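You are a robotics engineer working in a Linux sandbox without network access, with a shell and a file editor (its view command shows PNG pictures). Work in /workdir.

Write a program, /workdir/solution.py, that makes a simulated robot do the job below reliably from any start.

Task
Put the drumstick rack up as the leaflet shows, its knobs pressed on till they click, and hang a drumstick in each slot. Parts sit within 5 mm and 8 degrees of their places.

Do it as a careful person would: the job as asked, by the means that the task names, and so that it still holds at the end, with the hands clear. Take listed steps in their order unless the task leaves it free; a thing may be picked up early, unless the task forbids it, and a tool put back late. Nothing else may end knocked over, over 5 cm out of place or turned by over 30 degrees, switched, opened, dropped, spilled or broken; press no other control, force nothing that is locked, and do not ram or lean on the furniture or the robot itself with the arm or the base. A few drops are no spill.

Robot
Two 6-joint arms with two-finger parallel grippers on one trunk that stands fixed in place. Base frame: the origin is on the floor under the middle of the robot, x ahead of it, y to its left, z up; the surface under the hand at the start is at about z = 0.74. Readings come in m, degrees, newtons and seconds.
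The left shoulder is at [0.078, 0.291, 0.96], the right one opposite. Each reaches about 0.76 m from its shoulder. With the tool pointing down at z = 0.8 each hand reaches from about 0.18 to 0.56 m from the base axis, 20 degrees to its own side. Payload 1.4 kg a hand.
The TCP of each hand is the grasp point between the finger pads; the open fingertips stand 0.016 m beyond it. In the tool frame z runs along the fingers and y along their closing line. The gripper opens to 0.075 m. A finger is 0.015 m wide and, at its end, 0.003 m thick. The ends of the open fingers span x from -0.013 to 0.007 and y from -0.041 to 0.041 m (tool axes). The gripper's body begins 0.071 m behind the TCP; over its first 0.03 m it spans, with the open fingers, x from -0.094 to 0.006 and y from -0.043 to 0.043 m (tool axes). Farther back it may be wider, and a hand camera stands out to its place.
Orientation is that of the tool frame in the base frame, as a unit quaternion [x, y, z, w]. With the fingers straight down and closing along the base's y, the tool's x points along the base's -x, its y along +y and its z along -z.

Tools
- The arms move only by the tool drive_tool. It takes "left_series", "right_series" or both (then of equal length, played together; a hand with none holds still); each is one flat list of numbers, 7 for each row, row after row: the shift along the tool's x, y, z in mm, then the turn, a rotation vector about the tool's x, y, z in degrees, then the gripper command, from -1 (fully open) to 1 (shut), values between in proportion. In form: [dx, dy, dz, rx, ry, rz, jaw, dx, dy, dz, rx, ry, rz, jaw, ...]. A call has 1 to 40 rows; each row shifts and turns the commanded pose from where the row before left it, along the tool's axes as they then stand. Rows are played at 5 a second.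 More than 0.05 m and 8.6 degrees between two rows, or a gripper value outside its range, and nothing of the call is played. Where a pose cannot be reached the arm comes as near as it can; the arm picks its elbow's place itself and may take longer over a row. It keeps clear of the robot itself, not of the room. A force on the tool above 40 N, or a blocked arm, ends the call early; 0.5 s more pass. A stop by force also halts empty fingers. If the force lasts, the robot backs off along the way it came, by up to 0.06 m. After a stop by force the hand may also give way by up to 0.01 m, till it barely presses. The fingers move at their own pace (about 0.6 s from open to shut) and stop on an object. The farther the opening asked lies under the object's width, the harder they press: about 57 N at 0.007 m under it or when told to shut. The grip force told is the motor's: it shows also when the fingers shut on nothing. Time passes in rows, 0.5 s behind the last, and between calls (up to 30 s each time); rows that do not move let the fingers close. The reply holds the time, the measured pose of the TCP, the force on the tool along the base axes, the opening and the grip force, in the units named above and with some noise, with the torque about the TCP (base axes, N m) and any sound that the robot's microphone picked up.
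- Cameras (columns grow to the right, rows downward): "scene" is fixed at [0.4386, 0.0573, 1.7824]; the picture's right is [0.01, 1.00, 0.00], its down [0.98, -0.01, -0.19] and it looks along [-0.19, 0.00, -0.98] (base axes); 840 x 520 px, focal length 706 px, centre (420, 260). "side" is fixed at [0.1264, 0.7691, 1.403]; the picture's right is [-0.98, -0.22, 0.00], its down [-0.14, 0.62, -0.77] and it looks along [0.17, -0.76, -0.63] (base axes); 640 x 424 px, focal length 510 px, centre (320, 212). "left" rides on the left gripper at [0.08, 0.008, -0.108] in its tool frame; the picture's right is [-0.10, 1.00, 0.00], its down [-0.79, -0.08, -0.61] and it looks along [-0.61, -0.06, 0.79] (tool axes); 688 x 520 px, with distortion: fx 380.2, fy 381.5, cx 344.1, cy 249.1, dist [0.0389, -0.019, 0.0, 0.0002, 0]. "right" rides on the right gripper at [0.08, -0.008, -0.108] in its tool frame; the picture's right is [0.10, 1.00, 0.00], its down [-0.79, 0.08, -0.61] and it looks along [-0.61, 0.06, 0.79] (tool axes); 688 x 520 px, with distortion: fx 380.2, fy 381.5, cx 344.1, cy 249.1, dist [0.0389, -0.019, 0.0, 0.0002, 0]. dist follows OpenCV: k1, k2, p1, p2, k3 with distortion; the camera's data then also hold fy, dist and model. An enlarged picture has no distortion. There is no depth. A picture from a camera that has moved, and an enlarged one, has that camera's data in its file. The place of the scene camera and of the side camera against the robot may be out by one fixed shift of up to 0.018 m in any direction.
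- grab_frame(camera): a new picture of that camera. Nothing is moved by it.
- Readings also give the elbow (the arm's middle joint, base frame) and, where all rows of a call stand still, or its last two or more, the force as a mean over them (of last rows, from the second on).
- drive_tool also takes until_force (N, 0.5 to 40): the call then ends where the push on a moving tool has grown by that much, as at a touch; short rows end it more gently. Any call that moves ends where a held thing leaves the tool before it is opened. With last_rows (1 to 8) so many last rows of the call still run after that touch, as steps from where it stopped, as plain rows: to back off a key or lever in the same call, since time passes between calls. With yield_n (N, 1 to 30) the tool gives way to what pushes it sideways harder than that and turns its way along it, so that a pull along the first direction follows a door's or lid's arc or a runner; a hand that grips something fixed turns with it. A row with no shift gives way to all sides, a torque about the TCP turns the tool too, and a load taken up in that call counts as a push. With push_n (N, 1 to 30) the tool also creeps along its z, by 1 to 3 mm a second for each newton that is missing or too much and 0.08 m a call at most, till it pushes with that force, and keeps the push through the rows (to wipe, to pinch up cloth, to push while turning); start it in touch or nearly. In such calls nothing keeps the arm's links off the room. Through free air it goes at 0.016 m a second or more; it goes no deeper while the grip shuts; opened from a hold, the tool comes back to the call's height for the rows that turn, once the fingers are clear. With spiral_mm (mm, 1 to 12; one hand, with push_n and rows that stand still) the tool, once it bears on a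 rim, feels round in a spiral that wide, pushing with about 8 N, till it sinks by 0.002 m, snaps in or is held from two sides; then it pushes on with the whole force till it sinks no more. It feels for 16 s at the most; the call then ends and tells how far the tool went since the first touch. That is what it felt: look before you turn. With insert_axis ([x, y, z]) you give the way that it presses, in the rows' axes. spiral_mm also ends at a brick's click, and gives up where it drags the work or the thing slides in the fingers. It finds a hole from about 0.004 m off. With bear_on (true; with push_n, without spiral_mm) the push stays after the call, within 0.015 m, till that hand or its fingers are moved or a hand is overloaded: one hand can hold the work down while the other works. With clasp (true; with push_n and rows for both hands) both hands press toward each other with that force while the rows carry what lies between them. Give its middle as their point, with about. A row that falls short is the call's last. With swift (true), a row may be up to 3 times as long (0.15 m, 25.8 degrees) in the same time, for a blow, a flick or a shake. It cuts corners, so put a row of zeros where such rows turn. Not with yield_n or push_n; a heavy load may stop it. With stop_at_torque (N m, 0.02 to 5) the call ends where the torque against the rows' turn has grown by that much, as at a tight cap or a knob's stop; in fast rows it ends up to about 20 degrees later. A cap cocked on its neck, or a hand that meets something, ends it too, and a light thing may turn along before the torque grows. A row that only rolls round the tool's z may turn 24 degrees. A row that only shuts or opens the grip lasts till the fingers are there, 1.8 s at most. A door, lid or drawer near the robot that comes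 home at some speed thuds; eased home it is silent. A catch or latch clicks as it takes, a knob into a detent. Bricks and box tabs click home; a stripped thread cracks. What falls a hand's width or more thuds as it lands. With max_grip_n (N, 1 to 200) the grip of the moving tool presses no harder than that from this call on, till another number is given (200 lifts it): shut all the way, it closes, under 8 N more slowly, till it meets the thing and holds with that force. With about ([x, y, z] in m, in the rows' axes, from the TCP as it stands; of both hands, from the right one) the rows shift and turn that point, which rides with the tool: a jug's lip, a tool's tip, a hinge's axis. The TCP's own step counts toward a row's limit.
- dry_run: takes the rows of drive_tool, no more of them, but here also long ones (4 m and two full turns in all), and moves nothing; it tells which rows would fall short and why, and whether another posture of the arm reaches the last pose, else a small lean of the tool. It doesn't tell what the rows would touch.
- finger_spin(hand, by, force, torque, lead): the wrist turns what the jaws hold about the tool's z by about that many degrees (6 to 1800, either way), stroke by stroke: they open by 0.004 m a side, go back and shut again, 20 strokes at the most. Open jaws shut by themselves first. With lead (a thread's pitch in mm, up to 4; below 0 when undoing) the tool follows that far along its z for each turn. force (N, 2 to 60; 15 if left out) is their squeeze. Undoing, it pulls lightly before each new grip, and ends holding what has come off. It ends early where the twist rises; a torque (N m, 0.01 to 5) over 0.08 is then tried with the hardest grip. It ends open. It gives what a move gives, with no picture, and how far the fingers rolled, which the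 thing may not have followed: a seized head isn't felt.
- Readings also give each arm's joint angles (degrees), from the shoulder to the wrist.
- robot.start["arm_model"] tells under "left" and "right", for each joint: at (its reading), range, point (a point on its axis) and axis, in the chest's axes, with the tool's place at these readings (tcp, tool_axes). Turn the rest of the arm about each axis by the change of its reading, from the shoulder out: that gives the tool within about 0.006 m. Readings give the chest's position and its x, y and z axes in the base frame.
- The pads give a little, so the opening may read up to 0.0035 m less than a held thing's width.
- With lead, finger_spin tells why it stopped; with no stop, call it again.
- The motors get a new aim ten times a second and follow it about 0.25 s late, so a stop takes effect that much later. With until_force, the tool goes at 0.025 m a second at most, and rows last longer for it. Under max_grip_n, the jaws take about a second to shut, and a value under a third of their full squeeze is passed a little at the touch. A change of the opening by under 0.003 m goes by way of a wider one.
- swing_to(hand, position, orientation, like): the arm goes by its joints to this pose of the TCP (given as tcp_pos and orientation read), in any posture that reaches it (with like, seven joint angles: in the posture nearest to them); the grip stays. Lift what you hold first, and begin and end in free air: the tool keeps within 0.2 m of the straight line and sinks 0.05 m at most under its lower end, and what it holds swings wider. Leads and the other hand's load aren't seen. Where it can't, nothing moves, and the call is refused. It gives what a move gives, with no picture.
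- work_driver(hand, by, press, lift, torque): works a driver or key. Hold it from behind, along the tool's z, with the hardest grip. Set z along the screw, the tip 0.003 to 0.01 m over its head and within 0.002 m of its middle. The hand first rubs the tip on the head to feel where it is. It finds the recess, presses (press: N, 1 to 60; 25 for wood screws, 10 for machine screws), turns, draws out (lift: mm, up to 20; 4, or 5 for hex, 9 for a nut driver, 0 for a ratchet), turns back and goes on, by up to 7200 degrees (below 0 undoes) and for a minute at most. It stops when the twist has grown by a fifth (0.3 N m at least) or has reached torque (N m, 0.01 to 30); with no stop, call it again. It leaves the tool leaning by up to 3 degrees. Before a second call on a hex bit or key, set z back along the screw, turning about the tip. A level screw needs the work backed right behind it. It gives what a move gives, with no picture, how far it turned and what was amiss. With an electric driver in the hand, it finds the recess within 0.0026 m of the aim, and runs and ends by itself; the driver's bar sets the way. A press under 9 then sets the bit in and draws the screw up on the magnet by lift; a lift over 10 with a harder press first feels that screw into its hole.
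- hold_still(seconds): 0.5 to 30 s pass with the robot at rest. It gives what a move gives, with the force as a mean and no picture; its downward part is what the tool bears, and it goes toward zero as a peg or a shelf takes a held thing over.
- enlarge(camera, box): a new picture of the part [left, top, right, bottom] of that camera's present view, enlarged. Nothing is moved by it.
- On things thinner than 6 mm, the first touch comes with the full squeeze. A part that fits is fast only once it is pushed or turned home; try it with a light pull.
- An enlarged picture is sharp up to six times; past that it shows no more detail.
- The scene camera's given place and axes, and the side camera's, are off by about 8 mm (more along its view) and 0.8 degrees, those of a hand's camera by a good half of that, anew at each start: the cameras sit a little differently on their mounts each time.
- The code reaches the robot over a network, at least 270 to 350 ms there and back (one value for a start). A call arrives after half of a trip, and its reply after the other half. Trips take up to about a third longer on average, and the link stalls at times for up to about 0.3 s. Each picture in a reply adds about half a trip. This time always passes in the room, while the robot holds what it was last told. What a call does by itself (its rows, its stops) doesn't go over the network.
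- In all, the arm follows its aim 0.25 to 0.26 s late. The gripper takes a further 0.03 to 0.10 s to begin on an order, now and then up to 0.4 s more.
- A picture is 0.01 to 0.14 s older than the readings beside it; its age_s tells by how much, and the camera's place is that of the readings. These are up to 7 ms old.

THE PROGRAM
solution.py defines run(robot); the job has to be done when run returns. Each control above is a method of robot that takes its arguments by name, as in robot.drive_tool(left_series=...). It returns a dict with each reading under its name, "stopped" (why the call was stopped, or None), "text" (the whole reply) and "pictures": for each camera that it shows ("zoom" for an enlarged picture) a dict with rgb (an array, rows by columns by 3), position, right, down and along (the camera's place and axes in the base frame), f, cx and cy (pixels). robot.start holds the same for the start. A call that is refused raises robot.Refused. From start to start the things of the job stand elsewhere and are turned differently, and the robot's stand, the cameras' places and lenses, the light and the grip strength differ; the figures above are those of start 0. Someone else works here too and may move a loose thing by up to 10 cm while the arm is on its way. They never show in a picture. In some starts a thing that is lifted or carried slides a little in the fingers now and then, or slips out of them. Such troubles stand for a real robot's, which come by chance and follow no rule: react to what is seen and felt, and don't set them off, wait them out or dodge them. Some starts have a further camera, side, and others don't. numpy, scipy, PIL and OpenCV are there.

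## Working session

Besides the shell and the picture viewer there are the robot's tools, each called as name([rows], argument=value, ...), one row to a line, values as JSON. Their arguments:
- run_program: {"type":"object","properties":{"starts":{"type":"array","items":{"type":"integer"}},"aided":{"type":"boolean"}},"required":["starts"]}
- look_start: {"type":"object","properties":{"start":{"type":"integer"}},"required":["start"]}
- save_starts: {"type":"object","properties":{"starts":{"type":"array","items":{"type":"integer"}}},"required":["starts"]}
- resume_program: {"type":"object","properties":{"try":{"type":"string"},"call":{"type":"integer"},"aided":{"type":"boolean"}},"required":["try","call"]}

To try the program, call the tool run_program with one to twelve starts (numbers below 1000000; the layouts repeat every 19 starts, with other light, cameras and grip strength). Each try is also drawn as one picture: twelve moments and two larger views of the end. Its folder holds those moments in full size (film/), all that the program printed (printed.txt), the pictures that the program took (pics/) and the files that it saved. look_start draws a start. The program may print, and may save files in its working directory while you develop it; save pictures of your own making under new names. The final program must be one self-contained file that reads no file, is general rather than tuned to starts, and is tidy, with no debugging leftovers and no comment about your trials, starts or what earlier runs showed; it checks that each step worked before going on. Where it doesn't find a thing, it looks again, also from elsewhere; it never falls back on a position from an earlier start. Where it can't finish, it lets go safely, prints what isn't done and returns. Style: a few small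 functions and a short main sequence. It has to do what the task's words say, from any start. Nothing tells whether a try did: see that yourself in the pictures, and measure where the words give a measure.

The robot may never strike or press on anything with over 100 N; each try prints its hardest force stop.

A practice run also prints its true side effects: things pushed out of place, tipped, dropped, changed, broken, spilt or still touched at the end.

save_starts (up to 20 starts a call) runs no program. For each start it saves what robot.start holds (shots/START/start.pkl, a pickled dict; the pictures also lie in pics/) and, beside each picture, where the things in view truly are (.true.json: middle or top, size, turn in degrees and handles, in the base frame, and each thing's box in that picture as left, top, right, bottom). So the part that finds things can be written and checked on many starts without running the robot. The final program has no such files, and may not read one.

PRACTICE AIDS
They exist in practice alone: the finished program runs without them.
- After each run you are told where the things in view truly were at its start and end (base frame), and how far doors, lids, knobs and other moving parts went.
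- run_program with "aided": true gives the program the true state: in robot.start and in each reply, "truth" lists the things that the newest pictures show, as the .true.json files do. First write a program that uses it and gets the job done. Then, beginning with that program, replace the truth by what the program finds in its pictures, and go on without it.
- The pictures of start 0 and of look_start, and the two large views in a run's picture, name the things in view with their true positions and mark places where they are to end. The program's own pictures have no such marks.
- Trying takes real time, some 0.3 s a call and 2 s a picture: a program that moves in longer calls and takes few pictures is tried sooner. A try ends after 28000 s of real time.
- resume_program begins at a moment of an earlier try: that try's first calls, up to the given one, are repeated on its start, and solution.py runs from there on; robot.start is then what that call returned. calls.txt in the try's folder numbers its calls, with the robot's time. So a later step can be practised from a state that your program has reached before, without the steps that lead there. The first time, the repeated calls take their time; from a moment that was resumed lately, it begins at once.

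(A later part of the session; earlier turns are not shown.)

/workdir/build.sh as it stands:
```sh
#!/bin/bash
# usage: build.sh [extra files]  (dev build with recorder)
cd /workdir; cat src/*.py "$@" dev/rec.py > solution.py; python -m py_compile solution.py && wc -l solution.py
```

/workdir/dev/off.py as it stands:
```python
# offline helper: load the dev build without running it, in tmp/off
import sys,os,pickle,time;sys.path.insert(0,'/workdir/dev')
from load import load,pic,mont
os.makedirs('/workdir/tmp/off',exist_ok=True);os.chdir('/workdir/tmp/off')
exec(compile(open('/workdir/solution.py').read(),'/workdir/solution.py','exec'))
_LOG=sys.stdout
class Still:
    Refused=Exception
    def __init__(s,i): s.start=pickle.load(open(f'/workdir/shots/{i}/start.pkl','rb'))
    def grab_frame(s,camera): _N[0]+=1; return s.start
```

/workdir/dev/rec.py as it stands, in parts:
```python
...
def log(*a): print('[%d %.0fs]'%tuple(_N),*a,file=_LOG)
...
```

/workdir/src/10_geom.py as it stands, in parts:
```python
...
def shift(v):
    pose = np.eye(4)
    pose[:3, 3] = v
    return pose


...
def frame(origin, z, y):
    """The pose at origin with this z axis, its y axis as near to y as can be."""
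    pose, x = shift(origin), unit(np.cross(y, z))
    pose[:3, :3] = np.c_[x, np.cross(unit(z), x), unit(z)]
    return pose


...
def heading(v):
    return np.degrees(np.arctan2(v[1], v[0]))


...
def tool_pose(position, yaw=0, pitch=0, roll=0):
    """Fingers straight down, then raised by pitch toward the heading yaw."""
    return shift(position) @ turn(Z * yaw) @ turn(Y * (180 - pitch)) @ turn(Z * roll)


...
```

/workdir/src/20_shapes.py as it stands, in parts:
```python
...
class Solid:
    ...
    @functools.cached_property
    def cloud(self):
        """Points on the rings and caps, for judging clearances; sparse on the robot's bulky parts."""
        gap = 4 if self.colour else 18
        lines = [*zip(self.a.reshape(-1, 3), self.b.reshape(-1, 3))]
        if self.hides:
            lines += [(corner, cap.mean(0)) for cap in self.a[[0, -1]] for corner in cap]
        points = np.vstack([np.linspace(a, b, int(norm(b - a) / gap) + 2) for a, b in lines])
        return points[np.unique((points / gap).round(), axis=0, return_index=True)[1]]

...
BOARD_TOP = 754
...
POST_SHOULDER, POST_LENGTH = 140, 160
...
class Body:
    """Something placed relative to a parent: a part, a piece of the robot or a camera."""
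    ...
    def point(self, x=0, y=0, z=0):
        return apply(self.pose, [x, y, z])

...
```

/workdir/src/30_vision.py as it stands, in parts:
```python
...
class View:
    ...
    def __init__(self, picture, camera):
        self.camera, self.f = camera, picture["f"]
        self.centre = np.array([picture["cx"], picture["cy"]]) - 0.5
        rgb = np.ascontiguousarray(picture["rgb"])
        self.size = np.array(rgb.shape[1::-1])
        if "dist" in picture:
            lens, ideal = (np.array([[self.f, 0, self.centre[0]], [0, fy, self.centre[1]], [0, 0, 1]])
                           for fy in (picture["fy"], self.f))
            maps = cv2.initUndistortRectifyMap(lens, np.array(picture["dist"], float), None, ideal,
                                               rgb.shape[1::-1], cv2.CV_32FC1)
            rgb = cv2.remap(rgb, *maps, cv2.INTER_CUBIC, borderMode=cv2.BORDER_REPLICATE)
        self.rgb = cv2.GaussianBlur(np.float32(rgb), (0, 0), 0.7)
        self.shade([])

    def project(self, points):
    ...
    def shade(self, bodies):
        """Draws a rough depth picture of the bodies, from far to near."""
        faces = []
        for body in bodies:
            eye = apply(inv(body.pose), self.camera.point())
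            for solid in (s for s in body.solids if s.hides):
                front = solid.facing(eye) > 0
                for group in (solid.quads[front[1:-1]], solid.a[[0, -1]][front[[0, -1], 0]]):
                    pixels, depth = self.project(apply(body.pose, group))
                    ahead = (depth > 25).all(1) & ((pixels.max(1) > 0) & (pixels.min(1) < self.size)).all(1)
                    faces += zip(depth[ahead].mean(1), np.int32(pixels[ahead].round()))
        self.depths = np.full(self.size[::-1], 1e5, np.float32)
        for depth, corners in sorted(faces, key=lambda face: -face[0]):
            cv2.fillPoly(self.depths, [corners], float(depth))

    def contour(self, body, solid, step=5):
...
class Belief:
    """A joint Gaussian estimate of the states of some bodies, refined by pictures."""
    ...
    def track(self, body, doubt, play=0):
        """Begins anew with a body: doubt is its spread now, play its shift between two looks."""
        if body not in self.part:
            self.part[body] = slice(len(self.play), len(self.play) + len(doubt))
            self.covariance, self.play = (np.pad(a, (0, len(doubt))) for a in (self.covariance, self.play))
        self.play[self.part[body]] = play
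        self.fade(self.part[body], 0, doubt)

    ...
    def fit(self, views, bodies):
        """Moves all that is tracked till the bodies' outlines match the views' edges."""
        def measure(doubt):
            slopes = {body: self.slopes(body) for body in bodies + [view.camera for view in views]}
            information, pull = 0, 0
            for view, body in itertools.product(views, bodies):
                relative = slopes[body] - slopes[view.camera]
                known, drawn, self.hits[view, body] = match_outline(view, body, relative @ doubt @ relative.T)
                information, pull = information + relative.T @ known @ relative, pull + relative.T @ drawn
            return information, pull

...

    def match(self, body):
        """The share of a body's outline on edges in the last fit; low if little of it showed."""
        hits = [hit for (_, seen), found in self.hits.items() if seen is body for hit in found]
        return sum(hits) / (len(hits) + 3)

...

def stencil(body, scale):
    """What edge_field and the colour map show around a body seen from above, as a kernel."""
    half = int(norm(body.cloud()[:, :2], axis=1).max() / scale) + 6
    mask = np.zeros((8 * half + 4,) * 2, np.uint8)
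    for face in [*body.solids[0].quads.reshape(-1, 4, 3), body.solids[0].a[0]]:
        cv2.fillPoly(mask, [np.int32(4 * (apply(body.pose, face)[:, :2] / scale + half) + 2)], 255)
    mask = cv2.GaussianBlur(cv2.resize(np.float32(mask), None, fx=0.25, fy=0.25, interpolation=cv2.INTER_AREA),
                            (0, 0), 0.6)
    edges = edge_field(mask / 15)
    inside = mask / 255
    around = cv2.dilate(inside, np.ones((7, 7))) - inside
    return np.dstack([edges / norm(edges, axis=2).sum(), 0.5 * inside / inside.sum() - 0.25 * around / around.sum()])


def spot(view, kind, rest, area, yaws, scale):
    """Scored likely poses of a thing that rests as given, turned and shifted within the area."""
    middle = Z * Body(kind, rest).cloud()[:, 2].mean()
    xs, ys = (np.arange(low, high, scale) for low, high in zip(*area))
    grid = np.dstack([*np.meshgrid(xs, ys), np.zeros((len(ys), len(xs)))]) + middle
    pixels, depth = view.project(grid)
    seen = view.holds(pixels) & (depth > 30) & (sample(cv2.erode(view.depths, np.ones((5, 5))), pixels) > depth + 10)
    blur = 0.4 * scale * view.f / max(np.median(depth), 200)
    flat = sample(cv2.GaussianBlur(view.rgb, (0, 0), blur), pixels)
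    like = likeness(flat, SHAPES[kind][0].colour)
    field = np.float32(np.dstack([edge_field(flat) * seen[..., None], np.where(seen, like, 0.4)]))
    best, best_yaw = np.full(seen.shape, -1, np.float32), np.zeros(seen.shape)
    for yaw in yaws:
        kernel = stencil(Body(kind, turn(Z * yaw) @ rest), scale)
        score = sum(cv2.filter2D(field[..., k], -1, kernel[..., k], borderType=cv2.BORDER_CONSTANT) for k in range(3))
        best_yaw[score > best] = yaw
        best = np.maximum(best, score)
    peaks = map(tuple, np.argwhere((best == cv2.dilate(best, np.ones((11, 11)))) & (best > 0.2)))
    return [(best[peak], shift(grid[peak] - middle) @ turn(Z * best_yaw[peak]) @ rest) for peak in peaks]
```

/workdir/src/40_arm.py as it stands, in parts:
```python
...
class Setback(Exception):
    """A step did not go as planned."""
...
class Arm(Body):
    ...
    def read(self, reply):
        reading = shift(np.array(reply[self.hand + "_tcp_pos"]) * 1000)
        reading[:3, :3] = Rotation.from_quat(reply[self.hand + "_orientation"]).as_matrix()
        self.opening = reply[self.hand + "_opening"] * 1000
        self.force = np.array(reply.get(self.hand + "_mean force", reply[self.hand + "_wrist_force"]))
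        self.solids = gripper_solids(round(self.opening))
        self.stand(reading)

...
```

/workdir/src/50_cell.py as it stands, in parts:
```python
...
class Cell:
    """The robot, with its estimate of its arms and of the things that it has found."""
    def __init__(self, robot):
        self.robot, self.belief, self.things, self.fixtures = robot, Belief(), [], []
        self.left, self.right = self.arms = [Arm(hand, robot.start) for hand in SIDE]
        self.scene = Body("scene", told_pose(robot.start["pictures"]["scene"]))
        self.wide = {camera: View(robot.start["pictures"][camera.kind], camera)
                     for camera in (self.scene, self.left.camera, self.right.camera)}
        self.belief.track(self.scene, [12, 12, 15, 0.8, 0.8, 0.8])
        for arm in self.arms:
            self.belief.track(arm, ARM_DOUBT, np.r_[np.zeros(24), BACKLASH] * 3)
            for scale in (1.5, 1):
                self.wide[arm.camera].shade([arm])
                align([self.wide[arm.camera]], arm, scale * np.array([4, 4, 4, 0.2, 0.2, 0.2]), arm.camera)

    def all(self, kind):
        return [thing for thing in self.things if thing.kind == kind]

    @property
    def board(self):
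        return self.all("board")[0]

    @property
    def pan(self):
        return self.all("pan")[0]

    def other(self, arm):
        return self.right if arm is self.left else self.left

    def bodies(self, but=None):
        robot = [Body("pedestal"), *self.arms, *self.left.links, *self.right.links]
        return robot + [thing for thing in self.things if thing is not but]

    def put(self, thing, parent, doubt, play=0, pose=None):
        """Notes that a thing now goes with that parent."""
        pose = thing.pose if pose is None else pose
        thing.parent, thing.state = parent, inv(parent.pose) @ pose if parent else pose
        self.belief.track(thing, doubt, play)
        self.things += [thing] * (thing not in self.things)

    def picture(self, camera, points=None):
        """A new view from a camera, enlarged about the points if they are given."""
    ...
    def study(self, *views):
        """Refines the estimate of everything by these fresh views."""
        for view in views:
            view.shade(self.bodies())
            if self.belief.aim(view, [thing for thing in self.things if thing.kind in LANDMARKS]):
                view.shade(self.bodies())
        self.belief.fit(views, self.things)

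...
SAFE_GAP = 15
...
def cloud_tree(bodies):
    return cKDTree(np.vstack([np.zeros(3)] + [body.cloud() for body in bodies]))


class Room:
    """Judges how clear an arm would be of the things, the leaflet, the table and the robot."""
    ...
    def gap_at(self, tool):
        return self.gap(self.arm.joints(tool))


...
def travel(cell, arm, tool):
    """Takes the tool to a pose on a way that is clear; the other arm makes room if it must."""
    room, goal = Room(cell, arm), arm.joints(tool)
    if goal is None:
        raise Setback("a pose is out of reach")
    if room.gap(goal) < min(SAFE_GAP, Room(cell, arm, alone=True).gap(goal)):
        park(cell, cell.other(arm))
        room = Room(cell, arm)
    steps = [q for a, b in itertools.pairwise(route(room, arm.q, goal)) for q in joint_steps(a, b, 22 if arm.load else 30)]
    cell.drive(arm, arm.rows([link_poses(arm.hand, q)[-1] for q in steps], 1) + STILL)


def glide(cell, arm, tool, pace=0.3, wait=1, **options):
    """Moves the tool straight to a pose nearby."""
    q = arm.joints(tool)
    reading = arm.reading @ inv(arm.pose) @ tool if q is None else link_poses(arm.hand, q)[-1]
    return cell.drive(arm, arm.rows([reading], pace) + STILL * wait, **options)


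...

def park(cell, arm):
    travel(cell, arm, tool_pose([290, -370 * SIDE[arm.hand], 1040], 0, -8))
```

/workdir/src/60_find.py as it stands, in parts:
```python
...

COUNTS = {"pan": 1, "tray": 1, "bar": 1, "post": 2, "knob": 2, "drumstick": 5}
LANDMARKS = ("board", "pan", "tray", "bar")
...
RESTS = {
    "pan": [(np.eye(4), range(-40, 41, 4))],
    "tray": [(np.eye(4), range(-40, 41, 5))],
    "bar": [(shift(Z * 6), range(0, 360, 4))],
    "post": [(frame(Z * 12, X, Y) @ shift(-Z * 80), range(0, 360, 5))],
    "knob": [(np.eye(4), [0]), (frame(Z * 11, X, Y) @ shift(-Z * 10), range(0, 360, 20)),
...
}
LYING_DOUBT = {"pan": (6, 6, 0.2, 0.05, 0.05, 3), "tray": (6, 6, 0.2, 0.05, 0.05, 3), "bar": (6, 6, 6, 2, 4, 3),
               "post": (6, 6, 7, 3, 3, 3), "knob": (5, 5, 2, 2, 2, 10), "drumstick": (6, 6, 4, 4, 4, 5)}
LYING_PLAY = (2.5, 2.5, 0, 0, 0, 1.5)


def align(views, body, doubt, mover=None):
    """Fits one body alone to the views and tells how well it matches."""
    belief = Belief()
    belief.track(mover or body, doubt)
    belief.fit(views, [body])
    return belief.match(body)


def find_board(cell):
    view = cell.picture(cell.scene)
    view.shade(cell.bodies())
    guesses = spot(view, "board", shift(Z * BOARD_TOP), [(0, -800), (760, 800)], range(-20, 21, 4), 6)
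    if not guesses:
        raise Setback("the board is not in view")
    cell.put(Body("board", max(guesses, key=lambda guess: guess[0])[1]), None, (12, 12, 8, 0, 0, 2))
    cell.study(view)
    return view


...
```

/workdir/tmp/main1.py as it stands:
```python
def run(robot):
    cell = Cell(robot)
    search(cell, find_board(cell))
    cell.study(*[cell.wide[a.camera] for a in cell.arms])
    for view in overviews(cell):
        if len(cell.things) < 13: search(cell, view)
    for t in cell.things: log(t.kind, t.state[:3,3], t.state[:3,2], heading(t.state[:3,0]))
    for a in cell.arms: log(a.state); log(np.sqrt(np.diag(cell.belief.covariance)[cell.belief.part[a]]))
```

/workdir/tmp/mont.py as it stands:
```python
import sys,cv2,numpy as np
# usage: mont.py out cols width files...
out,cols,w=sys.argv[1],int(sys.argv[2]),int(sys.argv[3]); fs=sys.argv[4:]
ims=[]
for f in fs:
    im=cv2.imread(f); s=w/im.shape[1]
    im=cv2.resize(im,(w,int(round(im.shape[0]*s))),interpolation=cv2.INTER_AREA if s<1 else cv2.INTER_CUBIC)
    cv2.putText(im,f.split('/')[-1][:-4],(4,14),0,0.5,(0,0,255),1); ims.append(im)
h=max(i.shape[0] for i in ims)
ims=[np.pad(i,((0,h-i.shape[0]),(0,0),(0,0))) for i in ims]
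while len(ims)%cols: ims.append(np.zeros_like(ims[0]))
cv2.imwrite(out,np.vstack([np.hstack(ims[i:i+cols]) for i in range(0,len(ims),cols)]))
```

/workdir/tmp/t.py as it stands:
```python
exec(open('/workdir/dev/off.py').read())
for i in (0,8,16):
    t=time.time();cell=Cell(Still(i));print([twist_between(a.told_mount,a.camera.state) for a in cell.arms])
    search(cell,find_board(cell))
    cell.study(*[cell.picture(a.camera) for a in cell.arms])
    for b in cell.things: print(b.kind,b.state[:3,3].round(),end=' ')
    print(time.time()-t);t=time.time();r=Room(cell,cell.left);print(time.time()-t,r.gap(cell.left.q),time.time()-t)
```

View /workdir/tmp/a.png

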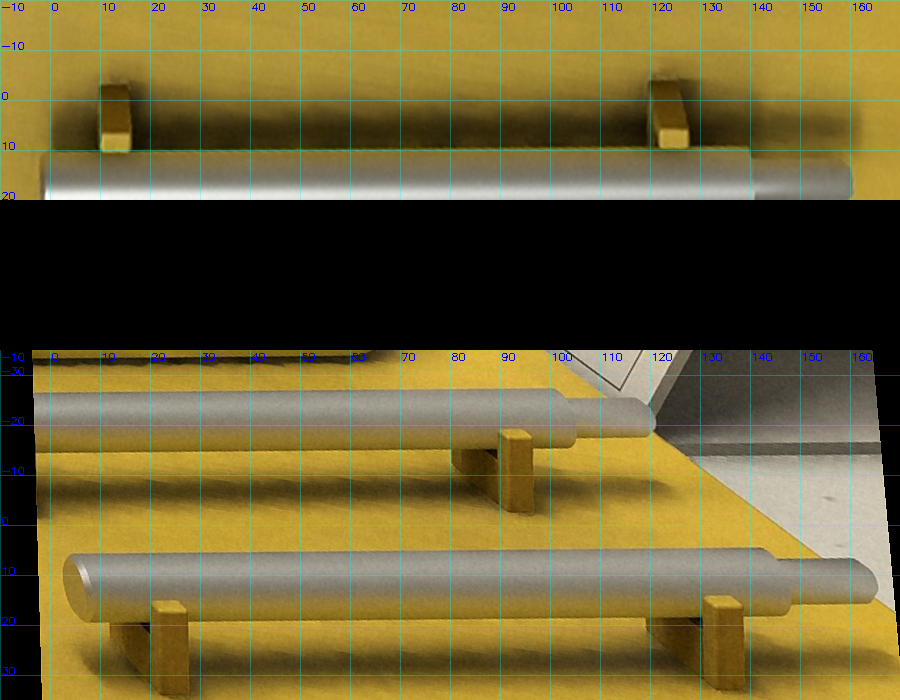

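```bash
cd /workdir; chmod +x build.sh; ./build.sh tmp/main1.py; python tmp/t.py && python tmp/mont.py tmp/a.png 3 560 tmp/off/v00[1-9].jpg
```

```text
976 solution.py
[array([-5.59, -1.37, 11.34, -0.49, -0.17,  0.23]), array([ 6.31,  1.1 , -0.92,  0.17, -0.01, -0.09])]
[1 0s]   study ['scene'] boar:0.98 L[0.0, 0.0, 0.0] R[0.0, 0.0, 0.0] 0.0s
[1 0s] pan [(np.float64(0.95), 1.03, [427.0, 15.0, 749.0]), (np.float64(0.54), 0.88, [426.0, -20.0, 749.0])]
[1 0s] tray [(np.float64(0.97), 0.86, [378.0, 325.0, 749.0]), (np.float64(0.51), 0.57, [386.0, 405.0, 749.0])]
[1 0s] bar [(np.float64(0.0), 0.4, [353.0, 494.0, 755.0]), (np.float64(0.0), 0.38, [509.0, 38.0, 755.0])]
[1 0s] post [(np.float64(0.64), 1.2, [346.0, -217.0, 760.0]), (np.float64(0.64), 1.15, [530.0, -392.0, 761.0]), (np.float64(0.55), 1.15, [530.0, -235.0, 762.0]), (np.float64(0.53), 1.2, [346.0, -282.0, 761.0]), (np.float64(0.46), 1.2, [506.0, -216.0, 760.0]), (np.float64(0.35), 1.2, [506.0, -282.0, 760.0])]
[1 0s] knob [(np.float64(0.77), 1.22, [260.0, -283.0, 749.0]), (np.float64(0.67), 1.22, [260.0, -282.0, 769.0]), (np.float64(0.59), 1.16, [269.0, -286.0, 760.0]), (np.float64(0.5), 0.66, [343.0, -168.0, 749.0]), (np.float64(0.4), 0.77, [353.0, -165.0, 760.0]), (np.float64(0.38), 0.73, [408.0, 536.0, 750.0]), (np.float64(0.3), 0.66, [343.0, -166.0, 769.0]), (np.float64(0.21), 0.82, [419.0, 533.0, 760.0]), (np.float64(0.21), 0.75, [409.0, 535.0, 769.0])]
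[1 0s] drumstick [(np.float64(0.91), 1.07, [473.0, 291.0, 766.0]), (np.float64(0.88), 0.84, [284.0, 291.0, 766.0]), (np.float64(0.86), 1.09, [417.0, 359.0, 766.0]), (np.float64(0.86), 1.13, [382.0, 291.0, 766.0]), (np.float64(0.49), 0.65, [430.0, 196.0, 766.0]), (np.float64(0.28), 0.57, [256.0, 445.0, 767.0])]
[1 0s]   study ['scene'] boar:0.97 pan:0.95 tray:0.97 post:0.64 post:0.67 knob:0.77 knob:0.40 drum:0.90 drum:0.88 drum:0.88 drum:0.86 L[0.0, 0.0, 0.0] R[0.0, 0.0, 0.0] 0.1s
[3 0s]   study ['left', 'right'] boar:0.76 pan:0.93 tray:0.98 post:0.81 post:0.56 knob:0.64 drum:0.70 drum:0.60 drum:0.82 drum:0.74 L[7.8, -11.0, 0.5] R[8.5, -5.9, -1.5] 0.5s
board [376.  37. 750.] pan [ 50. -20.   0.] tray [  0. 291.  -0.] post [ -30. -251.   16.] post [ 155. -429.    1.] knob [-116. -318.   -0.] knob [ -33. -203.    0.] drumstick [ 96. 257.  18.] drumstick [-93. 256.  17.] drumstick [ 40. 324.  18.] drumstick [  5. 256.  16.] 4.043701648712158
0.011226177215576172 26.149004017041733 0.012572288513183594
[array([ 0.73, -4.3 , -1.25,  0.36, -0.  , -0.19]), array([ 2.8 , -1.96, -5.06,  0.27, -0.18, -0.09])]
[4 0s]   study ['scene'] boar:0.79 L[0.0, 0.0, 0.0] R[0.0, 0.0, 0.0] 0.0s
[4 0s] pan [(np.float64(0.93), 0.8, [390.0, 49.0, 757.0]), (np.float64(0.7), 0.79, [390.0, 6.0, 757.0])]
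[4 0s] tray [(np.float64(0.91), 0.78, [344.0, 360.0, 757.0]), (np.float64(0.76), 0.74, [344.0, 392.0, 757.0])]
[4 0s] bar [(np.float64(0.92), 0.93, [246.0, 49.0, 760.0]), (np.float64(0.72), 0.87, [245.0, -4.0, 762.0])]
[4 0s] post [(np.float64(0.81), 1.14, [445.0, -47.0, 767.0]), (np.float64(0.72), 1.14, [446.0, 113.0, 768.0]), (np.float64(0.64), 1.12, [490.0, -106.0, 770.0]), (np.float64(0.61), 1.14, [490.0, 110.0, 769.0]), (np.float64(0.61), 1.14, [489.0, -52.0, 770.0]), (np.float64(0.57), 1.12, [489.0, 51.0, 771.0])]
[4 0s] knob [(np.float64(0.73), 1.16, [301.0, 9.0, 757.0]), (np.float64(0.73), 1.11, [226.0, -336.0, 757.0]), (np.float64(0.63), 1.18, [299.0, 11.0, 777.0]), (np.float64(0.63), 1.13, [225.0, -334.0, 776.0]), (np.float64(0.54), 1.1, [293.0, 3.0, 768.0]), (np.float64(0.5), 1.15, [234.0, -332.0, 768.0]), (np.float64(0.44), 0.71, [363.0, -310.0, 757.0]), (np.float64(0.3), 0.73, [363.0, -309.0, 777.0]), (np.float64(0.08), 0.84, [354.0, -310.0, 768.0])]
[4 0s] drumstick [(np.float64(0.92), 1.13, [248.0, 327.0, 773.0]), (np.float64(0.86), 1.14, [437.0, 324.0, 774.0]), (np.float64(0.86), 1.13, [346.0, 325.0, 773.0]), (np.float64(0.81), 1.04, [382.0, 393.0, 774.0]), (np.float64(0.77), 0.63, [400.0, 233.0, 774.0]), (np.float64(0.71), 0.89, [300.0, 393.0, 774.0])]
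[4 0s]   study ['scene'] boar:0.74 pan:0.93 tray:0.94 bar:0.92 post:0.79 post:0.60 knob:0.73 knob:0.73 drum:0.92 drum:0.85 drum:0.86 drum:0.83 drum:0.71 L[0.0, 0.0, 0.0] R[0.0, 0.0, 0.0] 0.1s
[6 0s]   study ['left', 'right'] boar:0.78 pan:0.97 tray:0.97 bar:0.50 post:0.88 post:0.81 knob:0.68 drum:0.89 drum:0.77 drum:0.91 L[11.9, -2.1, 2.6] R[6.7, 0.6, 2.9] 0.5s
board [330.  88. 753.] pan [ 50. -20.   0.] tray [ -1. 291.  -0.] bar [-95. -21.   7.] post [ 105. -117.   11.] post [ 152. -179.    7.] knob [-38. -61.  -1.] knob [-111. -407.   -0.] drumstick [-94. 256.  16.] drumstick [ 95. 256.  18.] drumstick [  4. 256.  17.] drumstick [ 39. 324.  18.] drumstick [-43. 323.  17.] 4.040018796920776
0.001470327377319336 80.06098993450016 0.002624988555908203
[array([-4.3 ,  0.52, -1.84, -0.18, -0.03,  0.11]), array([ 2.89, -0.94, -0.4 ,  0.2 ,  0.01, -0.1 ])]
[7 0s]   study ['scene'] boar:0.42 L[0.0, 0.0, 0.0] R[0.0, 0.0, 0.0] 0.0s
[7 0s] pan [(np.float64(0.88), 0.81, [418.0, 128.0, 747.0]), (np.float64(0.78), 0.83, [418.0, 83.0, 747.0])]
[7 0s] tray [(np.float64(0.81), 0.83, [344.0, 438.0, 747.0]), (np.float64(0.67), 0.77, [345.0, 466.0, 747.0])]
[7 0s] bar [(np.float64(0.87), 0.63, [264.0, 75.0, 753.0]), (np.float64(0.87), 0.63, [264.0, 128.0, 753.0])]
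[7 0s] post [(np.float64(0.86), 1.12, [481.0, 35.0, 759.0]), (np.float64(0.86), 1.12, [479.0, -125.0, 759.0]), (np.float64(0.84), 1.12, [481.0, 15.0, 759.0]), (np.float64(0.84), 1.12, [479.0, -142.0, 758.0]), (np.float64(0.63), 1.13, [484.0, 109.0, 759.0]), (np.float64(0.57), 1.13, [482.0, 265.0, 759.0])]
[7 0s] knob [(np.float64(0.77), 1.22, [376.0, -271.0, 747.0]), (np.float64(0.67), 1.23, [376.0, -270.0, 767.0]), (np.float64(0.59), 1.19, [386.0, -271.0, 758.0]), (np.float64(0.44), 0.82, [170.0, 616.0, 758.0]), (np.float64(0.44), 0.66, [160.0, 613.0, 767.0]), (np.float64(0.42), 0.66, [159.0, 614.0, 747.0]), (np.float64(0.36), 0.71, [416.0, 646.0, 767.0]), (np.float64(0.31), 0.69, [415.0, 648.0, 748.0]), (np.float64(0.21), 0.77, [424.0, 646.0, 758.0])]
[7 0s] drumstick [(np.float64(0.81), 1.09, [367.0, 404.0, 764.0]), (np.float64(0.79), 1.07, [269.0, 404.0, 764.0]), (np.float64(0.75), 1.09, [403.0, 471.0, 764.0]), (np.float64(0.74), 0.99, [321.0, 472.0, 764.0]), (np.float64(0.65), 0.63, [299.0, 317.0, 763.0]), (np.float64(0.53), 0.96, [459.0, 403.0, 764.0])]
[7 0s]   study ['scene'] boar:0.42 pan:0.85 tray:0.89 bar:0.86 post:0.88 post:0.61 knob:0.77 drum:0.79 drum:0.76 drum:0.79 drum:0.76 drum:0.55 L[0.0, 0.0, 0.0] R[0.0, 0.0, 0.0] 0.1s
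[9 0s]   study ['left', 'right'] boar:0.19 pan:0.96 tray:0.96 bar:0.72 post:0.40 post:0.55 knob:0.80 drum:0.60 drum:0.77 drum:0.83 drum:0.63 L[-0.6, 3.7, -0.4] R[-3.2, 0.2, -1.9] 0.6s
board [329. 144. 750.] pan [ 88. -20.  -0.] tray [ 29. 290.   0.] bar [-57. -74.   7.] post [ 154. -112.    2.] post [154. -33.   4.] knob [  58. -420.   -1.] drumstick [ 43. 256.  16.] drumstick [-55. 255.  17.] drumstick [ 78. 324.  16.] drumstick [ -3. 324.  16.] drumstick [135. 256.  18.] 4.2053303718566895
0.0016016960144042969 73.27214968789957 0.0029325485229492188
```

```bash
cd /workdir; python - <<'E'
s=open('src/30_vision.py').read()
s=s.replace('''        self.shade([])
''','''        self.depths = self.backdrop = np.full(rgb.shape[:2], 1e5, np.float32)
''').replace('''        self.depths = np.full(self.size[::-1], 1e5, np.float32)
''','''        image = np.full_like(self.backdrop, 1e5)
''').replace('''cv2.fillPoly(self.depths, [corners], float(depth))
''','''cv2.fillPoly(image, [corners], float(depth))
        self.depths = np.minimum(image, self.backdrop)

    def freeze(self, screens):
        """Keeps the camera, and what stands in its way, as they are now."""
        self.shade(screens)
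        self.backdrop, self.camera = self.depths, Body(self.camera.kind, self.camera.pose)
        return self
''')
a=s.index('def stencil(');b=s.index('def spot(')
s=s.replace('''def spot(view, kind, rest, area, yaws, scale):
    """Scored likely poses of a thing that rests as given, turned and shifted within the area."""''','''def spot(view, kind, rest, yaws, area, taken):
    """Scored likely poses of a thing that rests as given, in the area and clear of taken points."""
    scale = np.clip(np.ptp(Body(kind).cloud()) / 80, 2.5, 6)''').replace('''    blur = 0.4''','''    seen &= cKDTree(taken[:, :2]).query(grid[..., :2], distance_upper_bound=7)[0] > 7
    blur = 0.4''').replace("(best > 0.2)","(best > 0.4)").replace("return sum(hits) / (len(hits) + 3)","return float(sum(hits) / (len(hits) + 3))")
open('src/30_vision.py','w').write(s)
s=open('src/50_cell.py').read()
s=s.replace('''        self.belief.track(self.scene, [12, 12, 15, 0.8, 0.8, 0.8])
''','''        self.level = Body("level", shift(Z * BOARD_TOP))
        self.belief.track(self.level, [0, 0, 8, 0, 0, 0])
        self.belief.track(self.scene, [12, 12, 15, 0.8, 0.8, 0.8])
''').replace('''    def bodies(self, but=None):
        robot = [Body("pedestal"), *self.arms, *self.left.links, *self.right.links]
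        return robot + [thing for thing in self.things if thing is not but]
''','''    @property
    def limbs(self):
        return [Body("pedestal"), *self.arms, *self.left.links, *self.right.links]
''').replace("self.bodies()","self.limbs + self.things").replace('''def park(cell, arm):
    travel(cell, arm, tool_pose([290, -370 * SIDE[arm.hand], 1040], 0, -8))
''','''def parked(arm):
    """A pose aside, from which the hand's camera overlooks its end of the board."""
    return tool_pose([270, -460 * SIDE[arm.hand], 1040], 40 * SIDE[arm.hand], -5)
''').replace("park(cell, cell.other(arm))","travel(cell, cell.other(arm), parked(cell.other(arm)))")
open('src/50_cell.py','w').write(s)
s=open('src/60_find.py').read()
s=s[:s.index('def find_board')]+'''def candidates(cell, views, kind, margin):
    """Likely poses of a loose thing, up to margin beside the board, each with a handicap."""
    corners = np.array([(0, -800), (760, 800)]) if kind in LANDMARKS else cell.board.cloud()[:, :2]
    area, taken = (corners.min(0) - margin, corners.max(0) + margin), cloud_tree(cell.things * (kind == "post")).data
    for rank, (rest, yaws) in enumerate(RESTS[kind]):
        for view in views:
            guesses = spot(view, kind, cell.level.pose @ rest, yaws, area, taken)
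            for _, pose in sorted(guesses, key=lambda guess: -guess[0])[:COUNTS[kind] + 1]:
                yield pose, 0.07 * (rank > 0)
                if kind == "post":
                    yield pose @ frame(Z * POST_LENGTH, -Z, Y), 0


def search(cell, views, kinds, margin=10):
    """Decides anew where the loose things of these kinds lie, by what matches in all the views."""
    for view in views:
        align([view], cell.things, (4, 4, 4, 0.5, 0.5, 0.5), view.camera)
    for kind in kinds:
        known = cell.loose(kind)
        cell.things = [thing for thing in cell.things if thing not in known]
        for view in views:
            view.shade(cell.things)
        found = [(align(views, [thing], np.zeros(6)) + 0.1, thing) for thing in known]
        for pose, handicap in candidates(cell, views, kind, margin):
            thing = Body(kind, pose)
            found.append((align(views, [thing], LYING_DOUBT[kind]) - handicap, thing))
        log(kind, [(round(m, 2), *t.point().round().astype(int).tolist()) for m, t in sorted(found, key=lambda entry: -entry[0])][:3*COUNTS[kind]+3])
        for match, thing in sorted(found, key=lambda entry: -entry[0]):
            apart = all(norm(thing.middle() - other.middle()) > 15 for other in cell.all(kind))
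            if match > 0.45 and apart and len(cell.all(kind)) < COUNTS[kind]:
                cell.things.append(thing)
                if thing not in known:
                    cell.put(thing, cell.level, LYING_DOUBT[kind], LYING_PLAY if kind != "board" else 0)


def overview(cell, number):
    """Frozen views of the board from one of the pairs of viewpoints."""
    aside, height, yaw, pitch, roll = VIEWPOINTS[number]
    views = []
    for arm in cell.arms:
        s, (x, y, z) = SIDE[arm.hand], cell.board.point()
        tool = tool_pose([x - 60, y / 2 - s * aside, z + height], s * yaw, pitch, s * roll)
        if Room(cell, arm, alone=True).gap_at(tool) > 2 * SAFE_GAP:
            travel(cell, arm, tool)
            views.append(snapshot(cell, arm.camera))
    return views


def snapshot(cell, camera, points=None):
    view = cell.picture(camera, points)
    cell.study(view)
    return view.freeze(cell.limbs)


def survey(cell):
    """Finds the things, and learns the arms' errors by looking at them in several postures."""
    for arm in cell.arms:
        glide(cell, arm, parked(arm), pace=0.7)
    views = [snapshot(cell, cell.scene)]
    search(cell, views, LANDMARKS)
    if not cell.all("board"):
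        raise Setback("the board is not in view")
    views += [snapshot(cell, arm.camera) for arm in cell.arms] + overview(cell, 0)
    search(cell, views, COUNTS)
    for number in range(1, len(VIEWPOINTS)):
        overview(cell, number)


'''
s=s.replace('''def align(views, body, doubt, mover=None):
    """Fits one body alone to the views and tells how well it matches."""
    belief = Belief()
    belief.track(mover or body, doubt)
    belief.fit(views, [body])
    return belief.match(body)
''','''def align(views, bodies, doubt, mover=None):
    """Fits by moving only the mover, or else the first body; tells how well the bodies match."""
    belief = Belief()
    belief.track(mover or bodies[0], doubt)
    belief.fit(views, bodies)
    return belief.match(*bodies)
''').replace('COUNTS = {"pan"','COUNTS = {"board": 1, "pan"').replace('''    "pan": [(np.eye(4), range(-40, 41, 4))],''','''    "board": [(np.eye(4), range(-21, 22, 3))],
    "pan": [(np.eye(4), range(-40, 41, 4))],''').replace('''LYING_DOUBT = {"pan": (6, 6, 0.2, 0.05, 0.05, 3), "tray": (6, 6, 0.2, 0.05, 0.05, 3), "bar": (6, 6, 6, 2, 4, 3),
''','''LYING_DOUBT = {**dict.fromkeys(LANDMARKS, (8, 8, 0.2, 0.03, 0.03, 3)), "bar": (6, 6, 6, 2, 4, 3),
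''').replace('''LYING_PLAY = (2.5, 2.5, 0, 0, 0, 1.5)
''','''LYING_PLAY = (2.5, 2.5, 0, 0, 0, 1.5)
# For each hand: how far aside and above the board it looks from, its yaw, pitch and roll.
VIEWPOINTS = ((130, 230, 10, -12, 0), (240, 200, 60, 15, 10), (140, 200, -30, 5, 0), (200, 130, 20, 30, 35))
''')
open('src/60_find.py','w').write(s)
s=open('src/50_cell.py').read()
s=s.replace("align([self.wide[arm.camera]], arm,","align([self.wide[arm.camera]], [arm],").replace('''    @property
    def board(self):''','''    def loose(self, kind):
        return [thing for thing in self.all(kind) if thing.parent is self.level]

    @property
    def board(self):''').replace('''        self.things += [thing] * (thing not in self.things)
''','').replace("inv(parent.pose) @ pose if parent else pose","inv(parent.pose) @ pose")
open('src/50_cell.py','w').write(s)
s=open('src/30_vision.py').read()
s=s.replace('''    def match(self, body):
        """The share of a body's outline''','''    def match(self, *bodies):
        """The share of the bodies' outline''').replace("if seen is body for","if seen in bodies for").replace("information, pull = 0, 0\n","information, pull = np.zeros_like(doubt), np.zeros(len(doubt))\n")
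open('src/30_vision.py','w').write(s)
s=open('src/20_shapes.py').read()
s=s.replace('''    def cloud(self):
        return apply''','''    def middle(self):
        return self.cloud().mean(0)

    def cloud(self):
        return apply''')
open('src/20_shapes.py','w').write(s)
E
cat > tmp/main1.py <<'E'
def run(robot):
    cell = Cell(robot)
    survey(cell)
    for t in cell.things: T=inv(cell.board.pose)@t.pose; log(t.kind, T[:3,3], T[:3,2], round(heading(T[:3,0]),1))
    for a in cell.arms: log(a.state[:24]); log(np.sqrt(np.diag(cell.belief.covariance)[cell.belief.part[a]])[:24])
E
./build.sh tmp/main1.py; wc -l src/*; (sleep 45; top -b -n 2 -d 10 | tail -40 | head -20 > tmp/top.txt; ps aux --sort=-%cpu | head -12 >> tmp/top.txt) > /dev/null 2>&1 &
```

```text
1013 solution.py
  128 src/10_geom.py
  144 src/20_shapes.py
  286 src/30_vision.py
   82 src/40_arm.py
  215 src/50_cell.py
   99 src/60_find.py
  954 total
```

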